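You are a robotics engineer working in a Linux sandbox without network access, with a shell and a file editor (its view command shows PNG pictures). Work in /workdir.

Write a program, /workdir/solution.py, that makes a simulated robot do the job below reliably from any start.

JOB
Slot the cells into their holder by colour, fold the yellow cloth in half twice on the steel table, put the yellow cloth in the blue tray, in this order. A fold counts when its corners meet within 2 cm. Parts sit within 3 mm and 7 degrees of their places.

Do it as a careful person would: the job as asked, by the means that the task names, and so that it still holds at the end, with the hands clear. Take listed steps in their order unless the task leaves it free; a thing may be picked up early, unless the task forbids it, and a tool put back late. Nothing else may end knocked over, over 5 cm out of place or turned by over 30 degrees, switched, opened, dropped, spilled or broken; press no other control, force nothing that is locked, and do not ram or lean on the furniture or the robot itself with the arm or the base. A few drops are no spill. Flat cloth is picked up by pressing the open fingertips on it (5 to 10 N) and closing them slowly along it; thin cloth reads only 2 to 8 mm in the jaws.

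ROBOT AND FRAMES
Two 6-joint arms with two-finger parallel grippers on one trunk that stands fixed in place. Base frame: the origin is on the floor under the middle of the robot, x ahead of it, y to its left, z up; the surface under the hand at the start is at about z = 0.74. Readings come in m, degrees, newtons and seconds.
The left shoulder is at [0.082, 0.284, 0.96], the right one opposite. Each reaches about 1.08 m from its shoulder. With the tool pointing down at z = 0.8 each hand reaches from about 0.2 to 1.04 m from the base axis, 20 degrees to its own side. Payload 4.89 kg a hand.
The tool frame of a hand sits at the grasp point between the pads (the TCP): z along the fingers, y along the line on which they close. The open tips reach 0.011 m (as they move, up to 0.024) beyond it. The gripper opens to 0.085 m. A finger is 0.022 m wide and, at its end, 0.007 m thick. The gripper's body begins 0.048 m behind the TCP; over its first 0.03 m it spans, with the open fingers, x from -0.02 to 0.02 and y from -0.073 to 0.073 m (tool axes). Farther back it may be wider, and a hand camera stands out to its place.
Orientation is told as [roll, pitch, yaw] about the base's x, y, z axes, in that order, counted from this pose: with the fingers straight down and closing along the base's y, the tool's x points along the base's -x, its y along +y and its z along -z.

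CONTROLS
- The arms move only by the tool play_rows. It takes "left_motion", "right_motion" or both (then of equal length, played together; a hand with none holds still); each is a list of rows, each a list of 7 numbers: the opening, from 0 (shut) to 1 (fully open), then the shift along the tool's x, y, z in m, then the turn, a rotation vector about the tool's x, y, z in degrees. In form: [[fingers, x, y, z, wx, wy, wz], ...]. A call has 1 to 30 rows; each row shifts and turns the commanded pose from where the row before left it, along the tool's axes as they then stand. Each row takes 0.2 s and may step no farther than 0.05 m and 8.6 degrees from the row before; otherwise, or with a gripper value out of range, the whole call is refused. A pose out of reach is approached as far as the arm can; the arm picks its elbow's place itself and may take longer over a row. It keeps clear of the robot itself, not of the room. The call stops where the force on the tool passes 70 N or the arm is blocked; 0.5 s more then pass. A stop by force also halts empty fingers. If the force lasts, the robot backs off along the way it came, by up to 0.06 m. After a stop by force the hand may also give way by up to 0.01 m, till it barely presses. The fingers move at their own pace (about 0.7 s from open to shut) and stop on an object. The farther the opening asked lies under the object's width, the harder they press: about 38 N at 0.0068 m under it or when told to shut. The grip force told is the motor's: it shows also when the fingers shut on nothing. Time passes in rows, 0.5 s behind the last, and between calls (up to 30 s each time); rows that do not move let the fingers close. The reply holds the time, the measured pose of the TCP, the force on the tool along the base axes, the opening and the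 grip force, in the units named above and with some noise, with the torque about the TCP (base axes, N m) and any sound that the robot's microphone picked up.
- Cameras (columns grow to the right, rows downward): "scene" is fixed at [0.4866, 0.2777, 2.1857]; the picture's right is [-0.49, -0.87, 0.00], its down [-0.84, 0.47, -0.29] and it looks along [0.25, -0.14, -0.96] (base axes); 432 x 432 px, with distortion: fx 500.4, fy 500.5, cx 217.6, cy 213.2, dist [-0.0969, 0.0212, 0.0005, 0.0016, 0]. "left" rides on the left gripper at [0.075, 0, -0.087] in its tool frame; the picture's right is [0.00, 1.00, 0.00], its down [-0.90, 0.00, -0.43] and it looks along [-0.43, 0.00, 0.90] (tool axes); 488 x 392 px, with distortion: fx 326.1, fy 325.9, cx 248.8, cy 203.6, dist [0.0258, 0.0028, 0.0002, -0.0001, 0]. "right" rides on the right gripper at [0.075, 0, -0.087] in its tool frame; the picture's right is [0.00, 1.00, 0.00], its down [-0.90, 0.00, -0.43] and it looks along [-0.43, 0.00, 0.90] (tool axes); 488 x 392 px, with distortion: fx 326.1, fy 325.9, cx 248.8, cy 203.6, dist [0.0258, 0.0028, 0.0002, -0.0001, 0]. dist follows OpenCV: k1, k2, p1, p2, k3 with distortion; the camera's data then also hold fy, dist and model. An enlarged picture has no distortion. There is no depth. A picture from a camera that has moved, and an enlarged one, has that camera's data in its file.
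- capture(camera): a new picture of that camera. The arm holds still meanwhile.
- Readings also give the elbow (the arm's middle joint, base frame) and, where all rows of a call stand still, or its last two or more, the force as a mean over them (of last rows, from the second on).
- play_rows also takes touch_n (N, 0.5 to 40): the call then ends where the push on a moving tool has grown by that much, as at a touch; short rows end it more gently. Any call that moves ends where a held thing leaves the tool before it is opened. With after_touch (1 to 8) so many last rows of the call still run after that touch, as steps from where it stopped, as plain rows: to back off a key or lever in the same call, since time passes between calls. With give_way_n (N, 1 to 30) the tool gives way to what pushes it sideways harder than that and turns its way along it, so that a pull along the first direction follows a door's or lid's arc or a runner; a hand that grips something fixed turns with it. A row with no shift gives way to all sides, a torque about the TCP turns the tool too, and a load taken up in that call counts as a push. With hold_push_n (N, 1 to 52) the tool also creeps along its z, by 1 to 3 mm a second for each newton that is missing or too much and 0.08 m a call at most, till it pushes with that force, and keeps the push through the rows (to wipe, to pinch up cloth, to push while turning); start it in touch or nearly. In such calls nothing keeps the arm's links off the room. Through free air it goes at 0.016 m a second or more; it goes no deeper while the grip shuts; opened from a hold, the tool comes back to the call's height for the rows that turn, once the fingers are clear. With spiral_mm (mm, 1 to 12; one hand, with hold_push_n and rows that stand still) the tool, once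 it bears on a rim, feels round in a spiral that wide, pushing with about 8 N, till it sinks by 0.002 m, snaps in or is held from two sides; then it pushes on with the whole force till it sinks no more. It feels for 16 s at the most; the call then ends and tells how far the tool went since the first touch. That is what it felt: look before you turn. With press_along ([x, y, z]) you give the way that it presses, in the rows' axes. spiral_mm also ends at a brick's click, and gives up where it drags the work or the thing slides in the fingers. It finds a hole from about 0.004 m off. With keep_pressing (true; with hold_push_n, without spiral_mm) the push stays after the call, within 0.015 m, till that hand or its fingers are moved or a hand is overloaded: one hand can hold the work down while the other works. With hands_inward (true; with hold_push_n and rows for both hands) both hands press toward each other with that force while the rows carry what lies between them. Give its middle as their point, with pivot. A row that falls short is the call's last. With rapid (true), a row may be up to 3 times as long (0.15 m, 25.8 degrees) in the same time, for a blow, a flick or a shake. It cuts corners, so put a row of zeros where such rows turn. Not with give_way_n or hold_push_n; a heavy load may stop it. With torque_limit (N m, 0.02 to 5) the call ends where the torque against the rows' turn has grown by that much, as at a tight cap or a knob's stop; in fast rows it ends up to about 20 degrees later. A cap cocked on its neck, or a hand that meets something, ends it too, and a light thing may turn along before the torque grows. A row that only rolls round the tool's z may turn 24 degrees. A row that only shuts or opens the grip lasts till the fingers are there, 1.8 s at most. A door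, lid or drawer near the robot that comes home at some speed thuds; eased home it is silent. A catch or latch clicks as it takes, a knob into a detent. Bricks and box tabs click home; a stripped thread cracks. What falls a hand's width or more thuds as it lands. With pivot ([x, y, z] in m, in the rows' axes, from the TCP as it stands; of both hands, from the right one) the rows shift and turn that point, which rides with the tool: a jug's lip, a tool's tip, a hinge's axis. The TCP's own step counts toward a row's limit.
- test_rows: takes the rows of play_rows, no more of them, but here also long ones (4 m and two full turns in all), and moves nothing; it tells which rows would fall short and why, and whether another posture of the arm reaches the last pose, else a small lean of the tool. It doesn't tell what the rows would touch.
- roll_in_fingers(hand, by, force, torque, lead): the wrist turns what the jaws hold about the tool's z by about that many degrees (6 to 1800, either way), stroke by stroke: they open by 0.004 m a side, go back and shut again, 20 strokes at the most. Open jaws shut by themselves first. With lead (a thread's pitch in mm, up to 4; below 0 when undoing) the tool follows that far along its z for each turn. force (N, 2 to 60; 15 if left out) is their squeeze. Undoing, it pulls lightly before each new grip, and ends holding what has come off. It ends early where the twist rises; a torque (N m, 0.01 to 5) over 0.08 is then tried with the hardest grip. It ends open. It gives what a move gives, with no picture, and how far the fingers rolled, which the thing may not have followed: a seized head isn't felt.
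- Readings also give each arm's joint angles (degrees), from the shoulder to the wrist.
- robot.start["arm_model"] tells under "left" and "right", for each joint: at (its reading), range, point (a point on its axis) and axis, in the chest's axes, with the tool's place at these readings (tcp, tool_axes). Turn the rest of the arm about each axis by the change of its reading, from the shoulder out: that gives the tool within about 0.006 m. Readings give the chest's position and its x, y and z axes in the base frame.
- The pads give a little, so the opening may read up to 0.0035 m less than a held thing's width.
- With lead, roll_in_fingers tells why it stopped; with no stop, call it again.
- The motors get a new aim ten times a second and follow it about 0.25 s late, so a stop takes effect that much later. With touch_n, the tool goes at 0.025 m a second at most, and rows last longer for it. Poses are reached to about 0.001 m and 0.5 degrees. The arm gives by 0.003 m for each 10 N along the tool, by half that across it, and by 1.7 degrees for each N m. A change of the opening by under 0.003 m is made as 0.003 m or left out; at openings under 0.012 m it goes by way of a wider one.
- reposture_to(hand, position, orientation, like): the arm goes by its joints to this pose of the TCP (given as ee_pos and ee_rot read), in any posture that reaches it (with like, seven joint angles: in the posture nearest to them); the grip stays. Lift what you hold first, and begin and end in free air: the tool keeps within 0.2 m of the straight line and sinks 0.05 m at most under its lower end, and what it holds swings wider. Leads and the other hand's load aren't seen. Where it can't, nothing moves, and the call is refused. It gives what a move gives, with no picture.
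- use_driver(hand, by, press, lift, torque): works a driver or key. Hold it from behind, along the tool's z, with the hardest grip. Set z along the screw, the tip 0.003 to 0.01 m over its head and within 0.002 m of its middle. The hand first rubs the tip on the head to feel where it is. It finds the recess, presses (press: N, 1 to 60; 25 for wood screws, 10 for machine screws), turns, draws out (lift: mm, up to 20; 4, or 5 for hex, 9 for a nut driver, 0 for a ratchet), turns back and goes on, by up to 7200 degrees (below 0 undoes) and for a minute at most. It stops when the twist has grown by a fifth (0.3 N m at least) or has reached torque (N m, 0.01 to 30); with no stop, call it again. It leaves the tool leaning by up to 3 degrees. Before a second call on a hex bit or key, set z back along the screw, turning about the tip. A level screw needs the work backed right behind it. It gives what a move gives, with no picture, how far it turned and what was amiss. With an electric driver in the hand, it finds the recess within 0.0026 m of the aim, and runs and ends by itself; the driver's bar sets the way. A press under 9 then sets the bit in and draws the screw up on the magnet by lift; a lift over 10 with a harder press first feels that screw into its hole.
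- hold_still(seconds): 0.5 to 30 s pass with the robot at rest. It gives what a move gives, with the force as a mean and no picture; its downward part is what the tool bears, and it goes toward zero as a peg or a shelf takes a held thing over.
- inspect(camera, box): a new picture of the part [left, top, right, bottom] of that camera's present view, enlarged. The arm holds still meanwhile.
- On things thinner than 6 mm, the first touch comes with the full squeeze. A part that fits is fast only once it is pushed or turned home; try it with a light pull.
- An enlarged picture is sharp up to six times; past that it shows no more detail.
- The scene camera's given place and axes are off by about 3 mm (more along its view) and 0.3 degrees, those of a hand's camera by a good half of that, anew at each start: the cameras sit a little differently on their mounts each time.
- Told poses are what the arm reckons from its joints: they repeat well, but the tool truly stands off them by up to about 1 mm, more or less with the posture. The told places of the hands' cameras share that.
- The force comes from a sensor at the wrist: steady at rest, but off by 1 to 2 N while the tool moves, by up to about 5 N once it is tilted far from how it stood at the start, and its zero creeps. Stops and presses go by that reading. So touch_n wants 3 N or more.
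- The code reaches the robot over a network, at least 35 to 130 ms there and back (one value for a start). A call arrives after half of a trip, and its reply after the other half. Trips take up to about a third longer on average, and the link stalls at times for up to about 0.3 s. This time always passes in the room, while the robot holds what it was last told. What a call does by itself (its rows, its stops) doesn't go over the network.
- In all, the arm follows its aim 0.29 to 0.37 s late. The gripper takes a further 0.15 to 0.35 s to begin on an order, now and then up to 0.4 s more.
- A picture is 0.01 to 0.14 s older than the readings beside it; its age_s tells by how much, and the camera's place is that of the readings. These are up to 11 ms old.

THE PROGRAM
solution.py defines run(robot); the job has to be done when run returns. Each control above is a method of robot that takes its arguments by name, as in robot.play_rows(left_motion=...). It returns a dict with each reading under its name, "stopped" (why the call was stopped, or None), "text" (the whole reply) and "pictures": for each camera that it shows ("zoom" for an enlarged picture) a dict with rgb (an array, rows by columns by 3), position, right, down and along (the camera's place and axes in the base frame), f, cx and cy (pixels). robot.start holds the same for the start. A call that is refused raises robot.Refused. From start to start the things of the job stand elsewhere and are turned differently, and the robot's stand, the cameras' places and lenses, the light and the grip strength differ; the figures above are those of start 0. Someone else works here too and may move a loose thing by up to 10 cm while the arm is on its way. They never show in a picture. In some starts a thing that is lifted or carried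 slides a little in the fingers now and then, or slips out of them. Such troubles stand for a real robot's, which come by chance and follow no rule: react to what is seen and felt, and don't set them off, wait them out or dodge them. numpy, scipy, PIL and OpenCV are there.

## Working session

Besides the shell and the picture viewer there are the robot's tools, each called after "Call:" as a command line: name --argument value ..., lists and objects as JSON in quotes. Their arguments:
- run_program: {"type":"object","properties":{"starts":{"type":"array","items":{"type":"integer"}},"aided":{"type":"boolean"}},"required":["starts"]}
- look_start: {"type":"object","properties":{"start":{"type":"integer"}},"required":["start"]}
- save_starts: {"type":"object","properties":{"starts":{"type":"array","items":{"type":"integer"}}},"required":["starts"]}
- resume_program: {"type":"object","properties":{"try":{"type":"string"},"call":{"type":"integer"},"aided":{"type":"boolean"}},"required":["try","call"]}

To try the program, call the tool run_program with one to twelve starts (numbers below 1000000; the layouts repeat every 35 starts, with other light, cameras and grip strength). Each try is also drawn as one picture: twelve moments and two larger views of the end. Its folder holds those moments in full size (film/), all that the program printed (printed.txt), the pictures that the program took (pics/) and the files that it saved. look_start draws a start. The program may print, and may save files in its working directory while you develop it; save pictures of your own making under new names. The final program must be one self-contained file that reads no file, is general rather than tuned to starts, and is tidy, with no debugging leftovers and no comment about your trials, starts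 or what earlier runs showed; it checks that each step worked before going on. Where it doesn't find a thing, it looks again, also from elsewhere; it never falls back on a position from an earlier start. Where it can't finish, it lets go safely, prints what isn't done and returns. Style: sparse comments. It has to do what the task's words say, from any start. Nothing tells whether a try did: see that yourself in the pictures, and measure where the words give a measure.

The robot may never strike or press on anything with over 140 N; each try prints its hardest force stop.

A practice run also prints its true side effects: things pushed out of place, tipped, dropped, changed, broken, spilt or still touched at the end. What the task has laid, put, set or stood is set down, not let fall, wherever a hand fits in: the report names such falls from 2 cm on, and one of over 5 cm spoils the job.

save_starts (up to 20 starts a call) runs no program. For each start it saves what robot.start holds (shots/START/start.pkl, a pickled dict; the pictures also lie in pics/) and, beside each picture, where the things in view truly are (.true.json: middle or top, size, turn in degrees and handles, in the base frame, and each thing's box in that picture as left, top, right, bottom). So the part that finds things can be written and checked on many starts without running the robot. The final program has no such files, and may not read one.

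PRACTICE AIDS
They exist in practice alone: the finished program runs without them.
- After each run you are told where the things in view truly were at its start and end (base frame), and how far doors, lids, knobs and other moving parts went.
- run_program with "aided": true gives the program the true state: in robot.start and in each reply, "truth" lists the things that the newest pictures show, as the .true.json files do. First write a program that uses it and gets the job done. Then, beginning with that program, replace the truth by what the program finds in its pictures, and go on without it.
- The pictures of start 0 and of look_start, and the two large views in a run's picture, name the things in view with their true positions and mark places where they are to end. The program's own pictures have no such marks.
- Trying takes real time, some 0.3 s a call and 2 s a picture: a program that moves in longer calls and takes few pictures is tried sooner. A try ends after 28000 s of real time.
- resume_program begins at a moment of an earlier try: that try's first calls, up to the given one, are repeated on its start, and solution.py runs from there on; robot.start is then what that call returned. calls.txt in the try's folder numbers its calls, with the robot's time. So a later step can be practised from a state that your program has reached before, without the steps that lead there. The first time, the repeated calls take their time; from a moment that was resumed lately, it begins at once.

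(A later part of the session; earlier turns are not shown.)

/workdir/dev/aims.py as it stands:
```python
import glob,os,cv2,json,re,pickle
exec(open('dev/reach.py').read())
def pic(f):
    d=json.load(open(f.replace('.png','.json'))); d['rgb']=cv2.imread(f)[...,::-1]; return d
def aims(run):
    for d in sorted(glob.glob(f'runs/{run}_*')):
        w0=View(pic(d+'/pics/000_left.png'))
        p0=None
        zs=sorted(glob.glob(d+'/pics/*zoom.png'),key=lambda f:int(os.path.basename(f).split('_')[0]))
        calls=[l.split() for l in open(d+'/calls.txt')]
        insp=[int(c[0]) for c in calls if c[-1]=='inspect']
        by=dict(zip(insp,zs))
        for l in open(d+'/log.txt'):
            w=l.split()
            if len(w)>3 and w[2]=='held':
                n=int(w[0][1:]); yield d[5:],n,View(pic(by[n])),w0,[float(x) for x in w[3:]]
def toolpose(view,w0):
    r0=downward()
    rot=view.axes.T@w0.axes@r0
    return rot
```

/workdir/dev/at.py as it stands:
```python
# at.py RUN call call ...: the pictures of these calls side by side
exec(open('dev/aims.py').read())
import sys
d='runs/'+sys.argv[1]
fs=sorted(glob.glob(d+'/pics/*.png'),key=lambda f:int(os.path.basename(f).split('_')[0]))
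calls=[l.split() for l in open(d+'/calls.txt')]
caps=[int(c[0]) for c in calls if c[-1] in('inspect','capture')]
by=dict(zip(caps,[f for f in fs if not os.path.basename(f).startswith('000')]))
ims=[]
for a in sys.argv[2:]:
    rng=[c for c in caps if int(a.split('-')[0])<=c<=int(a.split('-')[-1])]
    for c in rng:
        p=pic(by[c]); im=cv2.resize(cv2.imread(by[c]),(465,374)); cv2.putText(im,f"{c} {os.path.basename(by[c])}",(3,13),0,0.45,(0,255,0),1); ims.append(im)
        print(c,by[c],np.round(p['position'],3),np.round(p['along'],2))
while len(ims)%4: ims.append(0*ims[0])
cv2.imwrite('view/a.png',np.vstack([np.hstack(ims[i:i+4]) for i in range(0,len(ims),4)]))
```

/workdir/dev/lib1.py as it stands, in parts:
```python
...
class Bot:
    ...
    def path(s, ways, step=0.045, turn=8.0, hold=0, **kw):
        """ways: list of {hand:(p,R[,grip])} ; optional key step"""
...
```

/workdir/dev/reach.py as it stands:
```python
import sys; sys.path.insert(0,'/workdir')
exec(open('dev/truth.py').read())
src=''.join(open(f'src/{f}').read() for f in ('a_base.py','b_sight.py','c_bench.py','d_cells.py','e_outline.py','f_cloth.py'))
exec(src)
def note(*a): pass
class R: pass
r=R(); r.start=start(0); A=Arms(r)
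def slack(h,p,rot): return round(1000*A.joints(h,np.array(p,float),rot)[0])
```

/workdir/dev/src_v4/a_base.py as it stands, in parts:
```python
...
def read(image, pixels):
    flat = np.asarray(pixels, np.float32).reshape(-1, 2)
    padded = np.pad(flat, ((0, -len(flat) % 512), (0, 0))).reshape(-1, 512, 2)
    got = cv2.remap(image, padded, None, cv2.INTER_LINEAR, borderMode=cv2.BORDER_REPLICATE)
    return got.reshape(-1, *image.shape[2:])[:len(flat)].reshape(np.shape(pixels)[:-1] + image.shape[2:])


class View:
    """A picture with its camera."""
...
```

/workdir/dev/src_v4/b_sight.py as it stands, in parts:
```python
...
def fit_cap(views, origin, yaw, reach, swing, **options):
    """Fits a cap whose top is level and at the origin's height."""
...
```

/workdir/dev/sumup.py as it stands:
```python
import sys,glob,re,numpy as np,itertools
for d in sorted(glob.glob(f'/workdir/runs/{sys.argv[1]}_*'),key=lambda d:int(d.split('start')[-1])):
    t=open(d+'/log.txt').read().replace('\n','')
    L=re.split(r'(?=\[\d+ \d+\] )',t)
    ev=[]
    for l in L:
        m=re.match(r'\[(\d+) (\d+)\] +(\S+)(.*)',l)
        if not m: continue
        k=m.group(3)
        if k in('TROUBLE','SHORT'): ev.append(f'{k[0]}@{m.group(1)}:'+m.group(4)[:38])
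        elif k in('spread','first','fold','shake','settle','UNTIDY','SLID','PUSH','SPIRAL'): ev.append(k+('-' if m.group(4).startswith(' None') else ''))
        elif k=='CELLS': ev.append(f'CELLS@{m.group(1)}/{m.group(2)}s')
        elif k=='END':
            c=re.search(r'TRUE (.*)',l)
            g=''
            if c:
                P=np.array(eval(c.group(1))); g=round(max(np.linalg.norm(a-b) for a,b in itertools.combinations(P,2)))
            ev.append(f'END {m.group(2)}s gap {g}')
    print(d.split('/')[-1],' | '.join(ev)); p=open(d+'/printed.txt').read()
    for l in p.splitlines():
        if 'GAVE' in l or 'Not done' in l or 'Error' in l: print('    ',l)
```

Call:
run_program --starts '[700,701,702,703,705,706,707,708,709,711,712,716]' --aided true

```text
start 700: the program ran to its end; ended at 514 s after 283 calls; force stops 0; side effects: none; picture: runs/056_start700/film.png
truly, at the start (base frame, m): red reference cell middle [0.802, 0.235, 0.764], turned -163.0 degrees; orange reference cell middle [0.748, 0.224, 0.764], turned 37.0 degrees; yellow reference cell middle [0.778, 0.057, 0.764], turned -71.0 degrees; green reference cell middle [0.727, 0.258, 0.764], turned -171.0 degrees; blue reference cell middle [0.774, 0.095, 0.764], turned -50.0 degrees; purple reference cell middle [0.703, 0.19, 0.764], turned 18.0 degrees; pink reference cell middle [0.853, 0.267, 0.764], turned 5.0 degrees; white reference cell middle [0.746, 0.31, 0.764], turned 124.0 degrees; grey reference cell middle [0.825, 0.008, 0.764], turned 49.0 degrees; black reference cell middle [0.857, 0.348, 0.764], turned -110.0 degrees; yellow cloth middle [0.892, -0.103, 0.759], its own corners [[0.913, -0.075, 0.741], [0.95, -0.172, 0.741], [0.867, -0.206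, 0.741], [0.787, 0.015, 0.741]], 31% lying open; steel table top [1.074, -0.06, 0.74], turned -90.0 degrees; cel tray top [0.89, -0.4, 0.744], turned -90.0 degrees; blue tray middle [0.89, -0.4, 0.751], turned -90.0 degrees
truly, at the end (base frame, m): red reference cell middle [0.979, 0.33, 0.772], turned -90.0 degrees; orange reference cell middle [0.979, 0.29, 0.772], turned -91.0 degrees; yellow reference cell middle [0.979, 0.249, 0.772], turned -90.0 degrees; green reference cell middle [0.98, 0.209, 0.772], turned -90.0 degrees; blue reference cell middle [0.98, 0.17, 0.772], turned -90.0 degrees; purple reference cell middle [0.937, 0.329, 0.772], turned -90.0 degrees; pink reference cell middle [0.937, 0.289, 0.772], turned -90.0 degrees; white reference cell middle [0.937, 0.249, 0.772], turned -90.0 degrees; grey reference cell middle [0.937, 0.209, 0.772], turned -90.0 degrees; black reference cell middle [0.938, 0.169, 0.772], turned -90.0 degrees; yellow cloth middle [0.893, -0.399, 0.748], its own corners [[0.815, -0.323, 0.751], [0.821, -0.326, 0.745], [0.824, -0.321, 0.746], [0.821, -0.32, 0.749]], 27% lying open; steel table top [1.074, -0.06, 0.74], turned -90.0 degrees; cel tray top [0.89, -0.4, 0.744], turned -90.0 degrees

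start 701: the program ran to its end; ended at 551 s after 293 calls; force stops 0; side effects: none; picture: runs/056_start701/film.png
truly, at the start (base frame, m): red reference cell middle [0.859, 0.511, 0.764], turned 95.0 degrees; orange reference cell middle [0.67, 0.192, 0.764], turned 160.0 degrees; yellow reference cell middle [0.74, 0.27, 0.764], turned -51.0 degrees; green reference cell middle [0.722, 0.491, 0.764], turned -72.0 degrees; blue reference cell middle [0.627, 0.205, 0.764], turned 122.0 degrees; purple reference cell middle [0.672, 0.29, 0.764], turned 136.0 degrees; pink reference cell middle [0.86, 0.135, 0.764], turned -57.0 degrees; white reference cell middle [0.689, 0.461, 0.764], turned 90.0 degrees; grey reference cell middle [0.757, 0.228, 0.764], turned -155.0 degrees; black reference cell middle [0.633, 0.253, 0.764], turned 58.0 degrees; yellow cloth middle [0.759, -0.023, 0.758], its own corners [[0.753, 0.042, 0.742], [0.835, -0.063, 0.741], [0.778, -0.127, 0.741], [0.608, 0.02, 0.741]], 31% lying open; steel table top [0.974, -0.01, 0.74], turned -90.0 degrees; cel tray top [0.79, -0.35, 0.744], turned -90.0 degrees; wooden cell holder middle [0.86, 0.3, 0.753], turned -90.0 degrees; blue tray middle [0.79, -0.35, 0.751], turned -90.0 degrees
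truly, at the end (base frame, m): red reference cell middle [0.884, 0.38, 0.772], turned -90.0 degrees; orange reference cell middle [0.884, 0.34, 0.772], turned -90.0 degrees; yellow reference cell middle [0.884, 0.3, 0.772], turned -90.0 degrees; green reference cell middle [0.884, 0.261, 0.772], turned -90.0 degrees; blue reference cell middle [0.884, 0.221, 0.772], turned -90.0 degrees; purple reference cell middle [0.842, 0.38, 0.772], turned -90.0 degrees; pink reference cell middle [0.842, 0.34, 0.772], turned -90.0 degrees; white reference cell middle [0.842, 0.301, 0.772], turned -90.0 degrees; grey reference cell middle [0.842, 0.259, 0.772], turned -89.0 degrees; black reference cell middle [0.842, 0.22, 0.772], turned -89.0 degrees; yellow cloth middle [0.786, -0.347, 0.748], its own corners [[0.707, -0.274, 0.749], [0.714, -0.276, 0.745], [0.712, -0.272, 0.747], [0.71, -0.273, 0.748]], 27% lying open; steel table top [0.974, -0.01, 0.74], turned -90.0 degrees; cel tray top [0.79, -0.35, 0.744], turned -90.0 degrees; blue tray middle [0.79, -0.35, 0.751], turned -90.0 degrees

start 702: the program ran to its end; ended at 535 s after 296 calls; force stops 0; side effects: none; picture: runs/056_start702/film.png
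truly, at the start (base frame, m): red reference cell middle [0.923, 0.462, 0.764], turned 29.0 degrees; orange reference cell middle [0.85, 0.217, 0.764], turned -140.0 degrees; yellow reference cell middle [0.971, 0.04, 0.764], turned 144.0 degrees; green reference cell middle [0.814, 0.387, 0.764], turned 35.0 degrees; blue reference cell middle [0.784, 0.265, 0.764], turned -132.0 degrees; purple reference cell middle [0.748, 0.293, 0.764], turned -114.0 degrees; pink reference cell middle [0.876, 0.134, 0.764], turned -148.0 degrees; white reference cell middle [0.74, 0.413, 0.764], turned -141.0 degrees; grey reference cell middle [0.732, 0.183, 0.764], turned 112.0 degrees; black reference cell middle [0.841, 0.287, 0.764], turned 76.0 degrees; yellow cloth middle [0.876, -0.056, 0.759], its own corners [[0.884, -0.018, 0.741], [0.955, -0.097, 0.741], [0.902, -0.155, 0.741], [0.741, 0.022, 0.741]], 32% lying open; steel table top [1.074, -0.01, 0.74], turned -90.0 degrees; cel tray top [0.89, -0.35, 0.744], turned -90.0 degrees; wooden cell holder middle [0.96, 0.3, 0.753], turned -90.0 degrees
truly, at the end (base frame, m): red reference cell middle [0.983, 0.381, 0.772], turned -90.0 degrees; orange reference cell middle [0.984, 0.34, 0.772], turned -90.0 degrees; yellow reference cell middle [0.984, 0.3, 0.772], turned -89.0 degrees; green reference cell middle [0.984, 0.26, 0.772], turned -90.0 degrees; blue reference cell middle [0.984, 0.219, 0.772], turned -90.0 degrees; purple reference cell middle [0.941, 0.38, 0.772], turned -90.0 degrees; pink reference cell middle [0.941, 0.34, 0.772], turned -90.0 degrees; white reference cell middle [0.942, 0.3, 0.772], turned -90.0 degrees; grey reference cell middle [0.942, 0.26, 0.772], turned -90.0 degrees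; black reference cell middle [0.942, 0.22, 0.772], turned -90.0 degrees; yellow cloth middle [0.888, -0.349, 0.748], its own corners [[0.808, -0.274, 0.755], [0.815, -0.276, 0.745], [0.817, -0.272, 0.746], [0.817, -0.268, 0.749]], 27% lying open; steel table top [1.074, -0.01, 0.74], turned -90.0 degrees; cel tray top [0.89, -0.35, 0.744], turned -90.0 degrees

start 703: the program ran to its end; ended at 568 s after 314 calls; force stops 0; side effects: none; picture: runs/056_start703/film.png
truly, at the start (base frame, m): red reference cell middle [0.843, 0.384, 0.764], turned 149.0 degrees; orange reference cell middle [0.708, 0.18, 0.764], turned 61.0 degrees; yellow reference cell middle [0.843, -0.005, 0.764], turned 94.0 degrees; green reference cell middle [0.668, 0.222, 0.764], turned 102.0 degrees; blue reference cell middle [0.711, 0.052, 0.764], turned 117.0 degrees; purple reference cell middle [0.829, 0.172, 0.764], turned -167.0 degrees; pink reference cell middle [0.757, 0.104, 0.764], turned 64.0 degrees; white reference cell middle [0.765, 0.287, 0.764], turned -21.0 degrees; grey reference cell middle [0.805, 0.107, 0.764], turned -85.0 degrees; black reference cell middle [0.757, 0.226, 0.764], turned -89.0 degrees; yellow cloth middle [0.87, -0.147, 0.756], its own corners [[0.876, -0.113, 0.741], [0.947, -0.179, 0.741], [0.89, -0.246, 0.741], [0.739, -0.064, 0.741]], 31% lying open; steel table top [1.024, -0.11, 0.74], turned -90.0 degrees; cel tray top [0.84, -0.45, 0.744], turned -90.0 degrees; blue tray middle [0.84, -0.45, 0.751], turned -90.0 degrees
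truly, at the end (base frame, m): red reference cell middle [0.934, 0.28, 0.772], turned -91.0 degrees; orange reference cell middle [0.934, 0.24, 0.772], turned -90.0 degrees; yellow reference cell middle [0.934, 0.199, 0.772], turned -90.0 degrees; green reference cell middle [0.934, 0.16, 0.772], turned -90.0 degrees; blue reference cell middle [0.934, 0.119, 0.772], turned -90.0 degrees; purple reference cell middle [0.892, 0.28, 0.772], turned -90.0 degrees; pink reference cell middle [0.892, 0.24, 0.772], turned -90.0 degrees; white reference cell middle [0.892, 0.2, 0.772], turned -90.0 degrees; grey reference cell middle [0.892, 0.16, 0.772], turned -91.0 degrees; black reference cell middle [0.892, 0.12, 0.772], turned -90.0 degrees; yellow cloth middle [0.835, -0.455, 0.748], its own corners [[0.757, -0.379, 0.751], [0.763, -0.381, 0.745], [0.763, -0.377, 0.747], [0.763, -0.377, 0.749]], 26% lying open; steel table top [1.024, -0.11, 0.74], turned -90.0 degrees; cel tray top [0.84, -0.45, 0.744], turned -90.0 degrees

start 705: the program ran to its end; ended at 515 s after 290 calls; force stops 0; side effects: none; picture: runs/056_start705/film.png
truly, at the start (base frame, m): red reference cell middle [0.876, 0.449, 0.764], turned -103.0 degrees; orange reference cell middle [0.687, 0.391, 0.764], turned 6.0 degrees; yellow reference cell middle [0.697, 0.09, 0.764], turned 1.0 degrees; green reference cell middle [0.744, 0.478, 0.764], turned -52.0 degrees; blue reference cell middle [0.718, 0.217, 0.764], turned 94.0 degrees; purple reference cell middle [0.66, 0.316, 0.764], turned -179.0 degrees; pink reference cell middle [0.846, 0.11, 0.764], turned -89.0 degrees; white reference cell middle [0.629, 0.34, 0.764], turned 48.0 degrees; grey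 reference cell middle [0.734, 0.295, 0.764], turned -173.0 degrees; black reference cell middle [0.659, 0.221, 0.764], turned -171.0 degrees; yellow cloth middle [0.826, -0.021, 0.757], its own corners [[0.829, 0.019, 0.741], [0.904, -0.037, 0.741], [0.862, -0.117, 0.742], [0.68, 0.042, 0.741]], 32% lying open; steel table top [0.974, -0.01, 0.74], turned -90.0 degrees; cel tray top [0.79, -0.35, 0.744], turned -90.0 degrees; blue tray middle [0.79, -0.35, 0.751], turned -90.0 degrees; wooden cell holder middle [0.86, 0.3, 0.753], turned -90.0 degrees
truly, at the end (base frame, m): red reference cell middle [0.885, 0.38, 0.772], turned -90.0 degrees; orange reference cell middle [0.884, 0.34, 0.772], turned -90.0 degrees; yellow reference cell middle [0.885, 0.301, 0.772], turned -90.0 degrees; green reference cell middle [0.884, 0.261, 0.772], turned -90.0 degrees; blue reference cell middle [0.885, 0.221, 0.772], turned -90.0 degrees; purple reference cell middle [0.843, 0.38, 0.772], turned -90.0 degrees; pink reference cell middle [0.842, 0.341, 0.772], turned -90.0 degrees; white reference cell middle [0.843, 0.3, 0.772], turned -91.0 degrees; grey reference cell middle [0.843, 0.26, 0.772], turned -91.0 degrees; black reference cell middle [0.842, 0.221, 0.772], turned -90.0 degrees; yellow cloth middle [0.785, -0.351, 0.748], its own corners [[0.709, -0.274, 0.753], [0.712, -0.28, 0.745], [0.712, -0.277, 0.747], [0.711, -0.273, 0.749]], 27% lying open; steel table top [0.974, -0.01, 0.74], turned -90.0 degrees; cel tray top [0.79, -0.35, 0.744], turned -90.0 degrees; blue tray middle [0.79, -0.35, 0.751], turned -90.0 degrees

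start 706: the program ran to its end; ended at 555 s after 295 calls; force stops 0; side effects: none; picture: runs/056_start706/film.png
truly, at the start (base frame, m): red reference cell middle [0.743, 0.354, 0.764], turned 6.0 degrees; orange reference cell middle [0.819, 0.481, 0.764], turned 132.0 degrees; yellow reference cell middle [0.833, 0.265, 0.764], turned 70.0 degrees; green reference cell middle [0.809, 0.551, 0.764], turned 152.0 degrees; blue reference cell middle [0.791, 0.377, 0.764], turned -122.0 degrees; purple reference cell middle [0.72, 0.411, 0.764], turned 61.0 degrees; pink reference cell middle [0.798, 0.262, 0.764], turned -124.0 degrees; white reference cell middle [0.793, 0.418, 0.764], turned -19.0 degrees; grey reference cell middle [0.805, 0.203, 0.764], turned 92.0 degrees; black reference cell middle [0.824, 0.333, 0.764], turned -99.0 degrees; yellow cloth middle [0.885, -0.003, 0.759], its own corners [[0.896, 0.045, 0.741], [0.941, -0.061, 0.741], [0.881, -0.102, 0.741], [0.774, 0.098, 0.741]], 31% lying open; steel table top [1.074, 0.04, 0.74], turned -90.0 degrees; cel tray top [0.89, -0.3, 0.744], turned -90.0 degrees; blue tray middle [0.89, -0.3, 0.751], turned -90.0 degrees
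truly, at the end (base frame, m): red reference cell middle [0.983, 0.431, 0.772], turned -91.0 degrees; orange reference cell middle [0.982, 0.39, 0.772], turned -91.0 degrees; yellow reference cell middle [0.982, 0.35, 0.772], turned -91.0 degrees; green reference cell middle [0.982, 0.31, 0.772], turned -91.0 degrees; blue reference cell middle [0.982, 0.27, 0.772], turned -91.0 degrees; purple reference cell middle [0.941, 0.43, 0.772], turned -90.0 degrees; pink reference cell middle [0.94, 0.391, 0.772], turned -91.0 degrees; white reference cell middle [0.94, 0.351, 0.772], turned -91.0 degrees; grey reference cell middle [0.94, 0.31, 0.772], turned -90.0 degrees; black reference cell middle [0.94, 0.271, 0.772], turned -90.0 degrees; yellow cloth middle [0.889, -0.302, 0.748], its own corners [[0.813, -0.226, 0.752], [0.817, -0.228, 0.745], [0.816, -0.225, 0.747], [0.818, -0.224, 0.751]], 26% lying open; steel table top [1.074, 0.04, 0.74], turned -90.0 degrees; cel tray top [0.89, -0.3, 0.744], turned -90.0 degrees

start 707: the program ran to its end; ended at 524 s after 289 calls; force stops 0; side effects: none; picture: runs/056_start707/film.png
truly, at the start (base frame, m): red reference cell middle [0.816, 0.468, 0.764], turned -129.0 degrees; orange reference cell middle [0.773, 0.186, 0.764], turned -154.0 degrees; yellow reference cell middle [0.819, 0.131, 0.764], turned -16.0 degrees; green reference cell middle [0.737, 0.535, 0.764], turned 90.0 degrees; blue reference cell middle [0.754, 0.346, 0.764], turned 176.0 degrees; purple reference cell middle [0.909, 0.455, 0.764], turned 20.0 degrees; pink reference cell middle [0.66, 0.153, 0.764], turned -63.0 degrees; white reference cell middle [0.627, 0.394, 0.764], turned -54.0 degrees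; grey reference cell middle [0.78, 0.068, 0.764], turned -133.0 degrees; black reference cell middle [0.658, 0.201, 0.764], turned 62.0 degrees; yellow cloth middle [0.786, -0.054, 0.758], its own corners [[0.808, -0.021, 0.741], [0.836, -0.124, 0.741], [0.755, -0.161, 0.741], [0.685, 0.062, 0.741]], 32% lying open; steel table top [0.974, -0.01, 0.74], turned -90.0 degrees; cel tray top [0.79, -0.35, 0.744], turned -90.0 degrees; wooden cell holder middle [0.86, 0.3, 0.753], turned -90.0 degrees
truly, at the end (base frame, m): red reference cell middle [0.88, 0.38, 0.772], turned -90.0 degrees; orange reference cell middle [0.88, 0.34, 0.772], turned -90.0 degrees; yellow reference cell middle [0.881, 0.3, 0.772], turned -90.0 degrees; green reference cell middle [0.88, 0.26, 0.772], turned -90.0 degrees; blue reference cell middle [0.88, 0.22, 0.772], turned -90.0 degrees; purple reference cell middle [0.839, 0.38, 0.772], turned -90.0 degrees; pink reference cell middle [0.839, 0.34, 0.772], turned -90.0 degrees; white reference cell middle [0.838, 0.3, 0.772], turned -91.0 degrees; grey reference cell middle [0.838, 0.26, 0.772], turned -89.0 degrees; black reference cell middle [0.838, 0.22, 0.772], turned -90.0 degrees; yellow cloth middle [0.784, -0.353, 0.748], its own corners [[0.706, -0.278, 0.753], [0.713, -0.279, 0.745], [0.712, -0.275, 0.747], [0.711, -0.275, 0.75]], 26% lying open; steel table top [0.974, -0.01, 0.74], turned -90.0 degrees; cel tray top [0.79, -0.35, 0.744], turned -90.0 degrees; blue tray middle [0.79, -0.35, 0.751], turned -90.0 degrees

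start 708: the program ran to its end; ended at 518 s after 285 calls; force stops 0; side effects: none; picture: runs/056_start708/film.png
truly, at the start (base frame, m): red reference cell middle [0.803, 0.427, 0.764], turned 156.0 degrees; orange reference cell middle [0.752, 0.428, 0.764], turned -100.0 degrees; yellow reference cell middle [0.933, 0.158, 0.764], turned 152.0 degrees; green reference cell middle [0.764, 0.565, 0.764], turned -6.0 degrees; blue reference cell middle [0.773, 0.133, 0.764], turned -29.0 degrees; purple reference cell middle [0.715, 0.301, 0.764], turned -58.0 degrees; pink reference cell middle [0.709, 0.16, 0.764], turned -106.0 degrees; white reference cell middle [0.677, 0.289, 0.764], turned 68.0 degrees; grey reference cell middle [0.829, 0.229, 0.764], turned -24.0 degrees; black reference cell middle [0.739, 0.267, 0.764], turned -91.0 degrees; yellow cloth middle [0.805, -0.027, 0.758], its own corners [[0.823, 0.016, 0.741], [0.852, -0.103, 0.741], [0.755, -0.136, 0.741], [0.722, 0.098, 0.744]], 32% lying open; steel table top [1.024, -0.01, 0.74], turned -90.0 degrees; cel tray top [0.84, -0.35, 0.744], turned -90.0 degrees; wooden cell holder middle [0.91, 0.3, 0.753], turned -90.0 degrees; blue tray middle [0.84, -0.35, 0.751], turned -90.0 degrees
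truly, at the end (base frame, m): red reference cell middle [0.934, 0.38, 0.772], turned -90.0 degrees; orange reference cell middle [0.934, 0.339, 0.772], turned -90.0 degrees; yellow reference cell middle [0.934, 0.299, 0.772], turned -90.0 degrees; green reference cell middle [0.934, 0.26, 0.772], turned -90.0 degrees; blue reference cell middle [0.934, 0.221, 0.772], turned -90.0 degrees; purple reference cell middle [0.892, 0.38, 0.772], turned -90.0 degrees; pink reference cell middle [0.892, 0.339, 0.772], turned -91.0 degrees; white reference cell middle [0.892, 0.3, 0.772], turned -91.0 degrees; grey reference cell middle [0.892, 0.26, 0.772], turned -90.0 degrees; black reference cell middle [0.892, 0.221, 0.772], turned -90.0 degrees; yellow cloth middle [0.838, -0.346, 0.748], its own corners [[0.758, -0.271, 0.753], [0.765, -0.276, 0.745], [0.767, -0.272, 0.746], [0.76, -0.27, 0.749]], 26% lying open; steel table top [1.024, -0.01, 0.74], turned -90.0 degrees; cel tray top [0.84, -0.35, 0.744], turned -90.0 degrees

start 709: the program ran to its end; ended at 518 s after 289 calls; force stops 0; side effects: none; picture: runs/056_start709/film.png
truly, at the start (base frame, m): red reference cell middle [0.762, 0.387, 0.764], turned 150.0 degrees; orange reference cell middle [0.721, 0.317, 0.764], turned -127.0 degrees; yellow reference cell middle [0.682, 0.049, 0.764], turned -44.0 degrees; green reference cell middle [0.611, 0.241, 0.764], turned -164.0 degrees; blue reference cell middle [0.653, 0.101, 0.764], turned -112.0 degrees; purple reference cell middle [0.737, 0.151, 0.764], turned 129.0 degrees; pink reference cell middle [0.768, 0.049, 0.764], turned 81.0 degrees; white reference cell middle [0.672, 0.185, 0.764], turned 38.0 degrees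; grey reference cell middle [0.635, 0.168, 0.764], turned 136.0 degrees; black reference cell middle [0.707, 0.237, 0.764], turned -127.0 degrees; yellow cloth middle [0.75, -0.092, 0.758], its own corners [[0.778, -0.056, 0.741], [0.801, -0.164, 0.741], [0.725, -0.211, 0.741], [0.64, 0.015, 0.742]], 31% lying open; steel table top [0.974, -0.11, 0.74], turned -90.0 degrees; cel tray top [0.79, -0.45, 0.744], turned -90.0 degrees; wooden cell holder middle [0.86, 0.2, 0.753], turned -90.0 degrees; blue tray middle [0.79, -0.45, 0.751], turned -90.0 degrees
truly, at the end (base frame, m): red reference cell middle [0.885, 0.28, 0.772], turned -90.0 degrees; orange reference cell middle [0.885, 0.24, 0.772], turned -90.0 degrees; yellow reference cell middle [0.885, 0.2, 0.772], turned -90.0 degrees; green reference cell middle [0.885, 0.16, 0.772], turned -90.0 degrees; blue reference cell middle [0.885, 0.12, 0.772], turned -90.0 degrees; purple reference cell middle [0.843, 0.28, 0.772], turned -90.0 degrees; pink reference cell middle [0.843, 0.241, 0.772], turned -90.0 degrees; white reference cell middle [0.843, 0.2, 0.772], turned -90.0 degrees; grey reference cell middle [0.843, 0.16, 0.772], turned -89.0 degrees; black reference cell middle [0.843, 0.12, 0.772], turned -90.0 degrees; yellow cloth middle [0.786, -0.449, 0.748], its own corners [[0.709, -0.374, 0.752], [0.711, -0.378, 0.745], [0.714, -0.376, 0.747], [0.713, -0.373, 0.749]], 27% lying open; steel table top [0.974, -0.11, 0.74], turned -90.0 degrees; cel tray top [0.79, -0.45, 0.744], turned -90.0 degrees; blue tray middle [0.79, -0.45, 0.751], turned -90.0 degrees

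start 711: the program ran to its end; ended at 507 s after 280 calls; force stops 0; side effects: none; picture: runs/056_start711/film.png
truly, at the start (base frame, m): red reference cell middle [0.801, 0.476, 0.764], turned 172.0 degrees; orange reference cell middle [0.693, 0.227, 0.764], turned -113.0 degrees; yellow reference cell middle [0.792, 0.177, 0.764], turned 60.0 degrees; green reference cell middle [0.667, 0.537, 0.764], turned 4.0 degrees; blue reference cell middle [0.679, 0.189, 0.764], turned 63.0 degrees; purple reference cell middle [0.784, 0.389, 0.764], turned -13.0 degrees; pink reference cell middle [0.831, 0.222, 0.764], turned 136.0 degrees; white reference cell middle [0.719, 0.462, 0.764], turned 177.0 degrees; grey reference cell middle [0.617, 0.285, 0.764], turned 158.0 degrees; black reference cell middle [0.722, 0.263, 0.764], turned -155.0 degrees; yellow cloth middle [0.753, -0.034, 0.758], its own corners [[0.757, 0.004, 0.741], [0.83, -0.068, 0.741], [0.763, -0.16, 0.741], [0.598, 0.015, 0.741]], 32% lying open; steel table top [0.974, 0.04, 0.74], turned -90.0 degrees; cel tray top [0.79, -0.3, 0.744], turned -90.0 degrees; wooden cell holder middle [0.86, 0.35, 0.753], turned -90.0 degrees; blue tray middle [0.79, -0.3, 0.751], turned -90.0 degrees; leaflet middle [1.058, 0.303, 0.873], turned -98.0 degrees
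truly, at the end (base frame, m): red reference cell middle [0.886, 0.429, 0.772], turned -90.0 degrees; orange reference cell middle [0.885, 0.389, 0.772], turned -90.0 degrees; yellow reference cell middle [0.885, 0.349, 0.772], turned -90.0 degrees; green reference cell middle [0.886, 0.31, 0.772], turned -90.0 degrees; blue reference cell middle [0.885, 0.269, 0.772], turned -90.0 degrees; purple reference cell middle [0.844, 0.43, 0.772], turned -90.0 degrees; pink reference cell middle [0.844, 0.389, 0.772], turned -90.0 degrees; white reference cell middle [0.844, 0.35, 0.772], turned -90.0 degrees; grey reference cell middle [0.843, 0.31, 0.772], turned -89.0 degrees; black reference cell middle [0.843, 0.27, 0.772], turned -90.0 degrees; yellow cloth middle [0.789, -0.302, 0.748], its own corners [[0.714, -0.225, 0.75], [0.715, -0.229, 0.745], [0.718, -0.224, 0.746], [0.719, -0.224, 0.75]], 26% lying open; steel table top [0.974, 0.04, 0.74], turned -90.0 degrees; cel tray top [0.79, -0.3, 0.744], turned -90.0 degrees

start 712: the program ran to its end; ended at 716 s after 398 calls; force stops 0; side effects: none; picture: runs/056_start712/film.png
truly, at the start (base frame, m): red reference cell middle [0.848, 0.458, 0.764], turned 156.0 degrees; orange reference cell middle [0.654, 0.31, 0.764], turned 15.0 degrees; yellow reference cell middle [0.773, 0.029, 0.764], turned -69.0 degrees; green reference cell middle [0.609, 0.336, 0.764], turned -179.0 degrees; blue reference cell middle [0.702, 0.152, 0.764], turned 9.0 degrees; purple reference cell middle [0.717, 0.259, 0.764], turned -8.0 degrees; pink reference cell middle [0.742, 0.174, 0.764], turned -180.0 degrees; white reference cell middle [0.783, 0.315, 0.764], turned 4.0 degrees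; grey reference cell middle [0.724, 0.063, 0.764], turned 0.0 degrees; black reference cell middle [0.648, 0.179, 0.764], turned 94.0 degrees; yellow cloth middle [0.755, -0.093, 0.758], its own corners [[0.784, -0.052, 0.741], [0.815, -0.165, 0.741], [0.724, -0.21, 0.741], [0.669, 0.032, 0.741]], 34% lying open; steel table top [0.974, -0.06, 0.74], turned -90.0 degrees; cel tray top [0.79, -0.4, 0.744], turned -90.0 degrees; wooden cell holder middle [0.86, 0.25, 0.753], turned -90.0 degrees; blue tray middle [0.79, -0.4, 0.751], turned -90.0 degrees
truly, at the end (base frame, m): yellow reference cell middle [0.88, 0.249, 0.772], turned -90.0 degrees; green reference cell middle [0.881, 0.21, 0.772], turned -90.0 degrees; blue reference cell middle [0.881, 0.169, 0.772], turned -89.0 degrees; purple reference cell middle [0.838, 0.33, 0.772], turned -90.0 degrees; pink reference cell middle [0.839, 0.29, 0.772], turned -90.0 degrees; white reference cell middle [0.838, 0.249, 0.772], turned -90.0 degrees; grey reference cell middle [0.839, 0.21, 0.772], turned -90.0 degrees; black reference cell middle [0.839, 0.17, 0.772], turned -90.0 degrees; yellow cloth middle [0.788, -0.401, 0.748], its own corners [[0.706, -0.327, 0.751], [0.715, -0.329, 0.745], [0.718, -0.327, 0.746], [0.715, -0.325, 0.75]], 27% lying open; cel tray top [0.79, -0.4, 0.744], turned -90.0 degrees; blue tray middle [0.79, -0.4, 0.751], turned -90.0 degrees
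Trying a cell again: it is not where it was
Trying a cell again: it is not where it was
Trying a cell again: it is not where it was
Trying a cell again: it is not where it was
Trying a cell again: it is not where it was

start 716: the program ran to its end; ended at 494 s after 278 calls; force stops 0; side effects: none; picture: runs/056_start716/film.png
truly, at the start (base frame, m): red reference cell middle [0.812, 0.563, 0.764], turned -3.0 degrees; orange reference cell middle [0.764, 0.471, 0.764], turned -123.0 degrees; yellow reference cell middle [0.788, 0.297, 0.764], turned 160.0 degrees; green reference cell middle [0.688, 0.488, 0.764], turned -166.0 degrees; blue reference cell middle [0.667, 0.241, 0.764], turned 60.0 degrees; purple reference cell middle [0.612, 0.296, 0.764], turned -166.0 degrees; pink reference cell middle [0.721, 0.356, 0.764], turned -171.0 degrees; white reference cell middle [0.644, 0.366, 0.764], turned -61.0 degrees; grey reference cell middle [0.706, 0.137, 0.764], turned -145.0 degrees; black reference cell middle [0.735, 0.257, 0.764], turned -75.0 degrees; yellow cloth middle [0.78, -0.036, 0.758], its own corners [[0.8, 0.0, 0.741], [0.832, -0.101, 0.741], [0.767, -0.138, 0.741], [0.689, 0.083, 0.741]], 31% lying open; steel table top [0.974, 0.04, 0.74], turned -90.0 degrees; cel tray top [0.79, -0.3, 0.744], turned -90.0 degrees; wooden cell holder middle [0.86, 0.35, 0.753], turned -90.0 degrees
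truly, at the end (base frame, m): red reference cell middle [0.888, 0.43, 0.772], turned -90.0 degrees; orange reference cell middle [0.887, 0.39, 0.772], turned -90.0 degrees; yellow reference cell middle [0.887, 0.35, 0.772], turned -90.0 degrees; green reference cell middle [0.886, 0.31, 0.772], turned -90.0 degrees; blue reference cell middle [0.886, 0.27, 0.772], turned -90.0 degrees; purple reference cell middle [0.845, 0.431, 0.772], turned -90.0 degrees; pink reference cell middle [0.845, 0.391, 0.772], turned -90.0 degrees; white reference cell middle [0.844, 0.35, 0.772], turned -90.0 degrees; grey reference cell middle [0.845, 0.311, 0.772], turned -89.0 degrees; black reference cell middle [0.844, 0.27, 0.772], turned -90.0 degrees; yellow cloth middle [0.787, -0.299, 0.748], its own corners [[0.709, -0.225, 0.756], [0.712, -0.228, 0.745], [0.713, -0.223, 0.746], [0.712, -0.224, 0.748]], 27% lying open; steel table top [0.974, 0.04, 0.74], turned -90.0 degrees; cel tray top [0.79, -0.3, 0.744], turned -90.0 degrees
```

```bash
cd /workdir; python3 dev/sumup.py 056; python3 dev/folds.py 056; grep -h "lean" runs/056_*/log.txt | awk '{print $4}' | tr '\n' ' '; echo; grep -n -B1 -E "TROUBLE" runs/056_start712/log.txt | cut -c1-200; grep -E "match|check" runs/056_start712/log.txt | cut -c1-330
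```

```text
056_start700 CELLS@181/293s | spread | first | fold | settle | END 510s gap 10
056_start701 CELLS@194/334s | spread | first | fold | settle | END 547s gap 8
056_start702 CELLS@191/318s | spread | first | fold | settle | END 531s gap 13
056_start703 CELLS@206/341s | spread | first | fold | settle | END 565s gap 9
056_start705 CELLS@185/298s | spread | first | fold | settle | END 511s gap 10
056_start706 PUSH | CELLS@194/338s | spread | first | fold | settle | END 550s gap 8
056_start707 PUSH | CELLS@190/311s | spread | first | fold | settle | END 521s gap 11
056_start708 CELLS@185/298s | spread | first | fold | settle | END 514s gap 12
056_start709 CELLS@190/306s | spread | first | fold | settle | END 514s gap 8
056_start711 CELLS@182/296s | spread | first | fold | settle | END 503s gap 8
056_start712 T@150: 8 it is not where it was | T@171: 8 it is not where it was | T@192: 8 it is not where it was | T@233: 8 it is not where it was | T@254: 8 it is not where it was | CELLS@290/487s | spread | first | fold | settle | END 712s gap 13
056_start716 CELLS@175/278s | spread | first | fold | settle | END 490s gap 12
056_start700 near[22, 36] f1 [[0,2],[-2,1]] f2 [-1.5,-1.5] end [9,6,6]
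056_start701 near[33, 35] f1 [[1,3],[1,5]] f2 [2.5,-6.0] end [7,4,4]
056_start702 near[40, 54] f1 [[-2,-2],[-2,3]] f2 [-2.0,-1.5] end [9,8,10]
056_start703 near[22, 36] f1 [[0,2],[-1,4]] f2 [0.0,3.5] end [6,4,6]
056_start705 near[32, 34] f1 [[1,1],[0,3]] f2 [-2.5,-2.5] end [3,7,8]
056_start706 near[22, 34] f1 [[-1,1],[-2,3]] f2 [3.5,-1.5] end [5,4,7]
056_start707 near[20, 35] f1 [[0,2],[0,1]] f2 [3.5,-3.5] end [7,4,8]
056_start708 near[34, 35] f1 [[1,3],[-2,3]] f2 [-2.5,-4.5] end [9,6,8]
056_start709 near[32, 34] f1 [[2,3],[-2,0]] f2 [0.0,-3.5] end [5,5,7]
056_start711 near[39, 55] f1 [[1,4],[-5,7]] f2 [4.5,-0.5] end [5,5,5]
056_start712 near[21, 23] f1 [[-3,2],[-3,-2]] f2 [1.0,-6.5] end [12,4,6]
056_start716 near[33, 37] f1 [[1,1],[0,4]] f2 [2.5,-1.5] end [4,5,11]
10 25 10 15 25 10 25 20 25 25 25 25 
90-[150 252]   confirm [0.7242 0.0649 0.7871] 43.1529 0.4103 [ 0.238  -0.0224 -0.0369] 0.0563
91:[150 252] TROUBLE 8 it is not where it was
--
94-[171 285]   confirm [0.7246 0.0648 0.7871] 44.1145 0.4134 [ 0.2371 -0.0238 -0.0392] 0.0559
95:[171 285] TROUBLE 8 it is not where it was
--
98-[192 320]   confirm [0.7246 0.0648 0.7871] 43.1724 0.4065 [ 0.2426 -0.0207 -0.036 ] 0.0544
99:[192 320] TROUBLE 8 it is not where it was
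--
123-[233 391]   confirm [0.7247 0.0649 0.7871] 42.6756 0.4085 [ 0.2319 -0.025  -0.035 ] 0.0594
124:[233 391] TROUBLE 8 it is not where it was
--
127-[254 429]   confirm [0.7246 0.0649 0.7871] 43.1546 0.4145 [ 0.2318 -0.0216 -0.0354] 0.0602
128:[254 429] TROUBLE 8 it is not where it was
[34 49] match 0.048 [(2, 0.774, 0.03, -0.58), (0, 0.849, 0.459, -0.58), (1, 0.654, 0.311, -0.54), (7, 0.783, 0.315, -0.56), (6, 0.742, 0.176, -0.52), (3, 0.609, 0.337, -0.51), (4, 0.703, 0.154, -0.46), (5, 0.716, 0.26, -0.42), (9, 0.648, 0.181, -0.44), (8, 0.724, 0.065, -0.29)]
[167 272] match 0.048 [(9, 0.649, 0.18, -0.51), (8, 0.724, 0.064, -0.31)]
[188 304] match 0.048 [(9, 0.649, 0.18, -0.51), (8, 0.724, 0.064, -0.27)]
[211 357]   check 0 [-0.0019 -0.0017  0.    ] 0.8287 0.0929
[211 357]   check 1 [-0.0016 -0.0017  0.    ] 0.7949 0.0757
[211 357]   check 5 [-0.0026 -0.0012  0.    ] 0.7501 0.0729
[211 357]   check 6 [-0.002  -0.0019  0.    ] 0.8245 0.053
[213 358]   check 2 [-0.002  -0.0011  0.    ] 0.7798 0.0677
[213 358]   check 3 [-0.002  -0.0006  0.    ] 0.8193 0.0771
[213 358]   check 4 [-0.0018 -0.0011  0.    ] 0.8275 0.0816
[213 358]   check 7 [-0.0027 -0.0004  0.    ] 0.7956 0.0688
[213 358]   check 8 [-0.0033 -0.0007  0.    ] 0.8101 1.0412
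[213 358]   check 9 [-0.0021 -0.001   0.    ] 0.8221 0.0277
[229 376] match 0.048 [(8, 0.724, 0.064, -0.4)]
[250 412] match 0.048 [(8, 0.724, 0.064, -0.38)]
[271 447] match 0.048 [(8, 0.724, 0.064, -0.35)]
[288 485]   check 0 [-0.0017 -0.0017  0.    ] 0.8456 0.0959
[288 485]   check 1 [-0.0017 -0.0018  0.    ] 0.7698 0.0633
[288 485]   check 5 [-0.0023 -0.0007  0.    ] 0.7515 0.0629
[288 485]   check 6 [-0.0018 -0.0018  0.    ] 0.8243 0.0484
[290 487]   check 2 [-0.0017 -0.0007  0.    ] 0.788 0.0585
[290 487]   check 3 [-0.0017 -0.0001  0.    ] 0.8193 0.0579
[290 487]   check 4 [-0.0017 -0.0008  0.    ] 0.8229 0.0558
[290 487]   check 7 [-0.0022 -0.0009  0.    ] 0.8117 0.0491
[290 487]   check 8 [-0.0023  0.      0.    ] 0.7374 0.0505
[290 487]   check 9 [-0.002  -0.0005  0.    ] 0.8129 0.012
```

```bash
cd /workdir && sed -n 128,140p runs/056_start712/log.txt | cut -c1-200; cat > dev/conf.py <<'EOF'
exec(open('dev/aims.py').read())
import sys
def bycall(d):
    fs=sorted(glob.glob(d+'/pics/*.png'),key=lambda f:int(os.path.basename(f).split('_')[0]))
    calls=[l.split() for l in open(d+'/calls.txt')]
    caps=[int(c[0]) for c in calls if c[-1] in('inspect','capture')]
    return dict(zip(caps,[f for f in fs if not os.path.basename(f).startswith('000')]))
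if __name__=='__main__':
  for d,c,o in(('056_start712',150,[0.7242,0.0649,0.7871]),('050_start32',160,[0.712,0.2118,0.7869])):
    v=View(pic(bycall('runs/'+d)[c]))
    for yaw in range(0,90,8):
        print(d,yaw,*[np.round(x,4) for x in fit_cap([v],np.array(o),yaw,0.007,4,first=(21,21,3))])
EOF
python3 dev/conf.py; python3 dev/at.py 056_start712 150 171 273-277
```

```text
[254 429] TROUBLE 8 it is not where it was
[271 447] match 0.048 [(8, 0.724, 0.064, -0.35)]
[273 461]   confirm [0.7254 0.0631 0.7871] -1.4281 0.6078 [ 0.2277 -0.0232 -0.056 ] 0.0592
[275 464]   confirm [0.7245 0.0659 0.7871] -0.0 0.5093 [ 0.2332 -0.0194 -0.0344] 0.0602
[275 464]   marks [0.0054 0.2764    nan 0.006 ] [0.3011 0.3447 0.3366 0.3832]
[275 464] slot 8 [0.7245 0.0659 0.7871] 90.0 False [0] 12.1486
[277 467]   confirm [0.7226 0.0656 0.7871] 89.231 0.6282 [ 0.4085 -0.0157 -0.0388] 0.0577
[277 467]   label [0.2879    nan    nan    nan]
[280 472]   grip 0.0124 [-0.1  0.3  1.5] [-0.0001 -0.0001  0.0001] [ 0.0998 -0.3001 -0.0687]
[282 476]   hole [-0.0004 -0.0004] 0.8113 0.0753
[282 476]   held 0.0012 0.0009 0 0.0124
[283 478]   near [ 0.2784 -0.7339  5.8945]
[284 480]   insert True [  0.4806   0.8862 -17.9894] [-0.3 -0.3  1.6]
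056_start712 0 [0.724  0.0659 0.7871] -0.714 0.5079
056_start712 8 [0.724  0.0659 0.7871] -0.8155 0.5086
056_start712 16 [0.7241 0.0659 0.7871] -0.6692 0.508
056_start712 24 [0.7231 0.0645 0.7871] 34.1942 0.388
056_start712 32 [0.7231 0.0645 0.7871] 34.1541 0.3878
056_start712 40 [0.7242 0.065  0.7871] 43.4085 0.4105
056_start712 48 [0.7242 0.065  0.7871] 43.4085 0.4105
056_start712 56 [0.7242 0.0649 0.7871] 43.42 0.4106
056_start712 64 [0.7233 0.0649 0.7871] 48.2591 0.3996
056_start712 72 [0.7234 0.0655 0.7871] 61.5741 0.355
056_start712 80 [0.724  0.0659 0.7871] 89.2 0.5086
056_start712 88 [0.724  0.0659 0.7871] 89.2945 0.5079
050_start32 0 [0.7119 0.2118 0.7869] 4.7359 0.3086
050_start32 8 [0.7126 0.2111 0.7869] 25.1333 0.4594
050_start32 16 [0.7128 0.2108 0.7869] 33.1333 0.6669
050_start32 24 [0.7127 0.2109 0.7869] 34.6401 0.673
050_start32 32 [0.7127 0.2109 0.7869] 34.6259 0.6729
050_start32 40 [0.7127 0.2109 0.7869] 34.6259 0.6729
050_start32 48 [0.7127 0.2109 0.7869] 34.5714 0.6733
050_start32 56 [0.7125 0.2111 0.7869] 38.8667 0.6125
050_start32 64 [0.7127 0.2092 0.7869] 66.2486 0.2982
050_start32 72 [0.7118 0.2121 0.7869] 76.91 0.2917
050_start32 80 [0.7118 0.2121 0.7869] 77.4871 0.2917
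050_start32 88 [0.7119 0.2118 0.7869] 95.2411 0.3088
150 runs/056_start712/pics/180_zoom.png [ 0.659 -0.     0.934] [ 0.47  0.45 -0.76]
171 runs/056_start712/pics/203_zoom.png [ 0.66  -0.     0.936] [ 0.46  0.45 -0.76]
273 runs/056_start712/pics/313_zoom.png [0.66  0.129 0.933] [ 0.46 -0.46 -0.76]
275 runs/056_start712/pics/315_zoom.png [ 0.658 -0.     0.935] [ 0.47  0.45 -0.76]
277 runs/056_start712/pics/317_zoom.png [ 0.724 -0.009  0.947] [-0.    0.43 -0.9 ]
```

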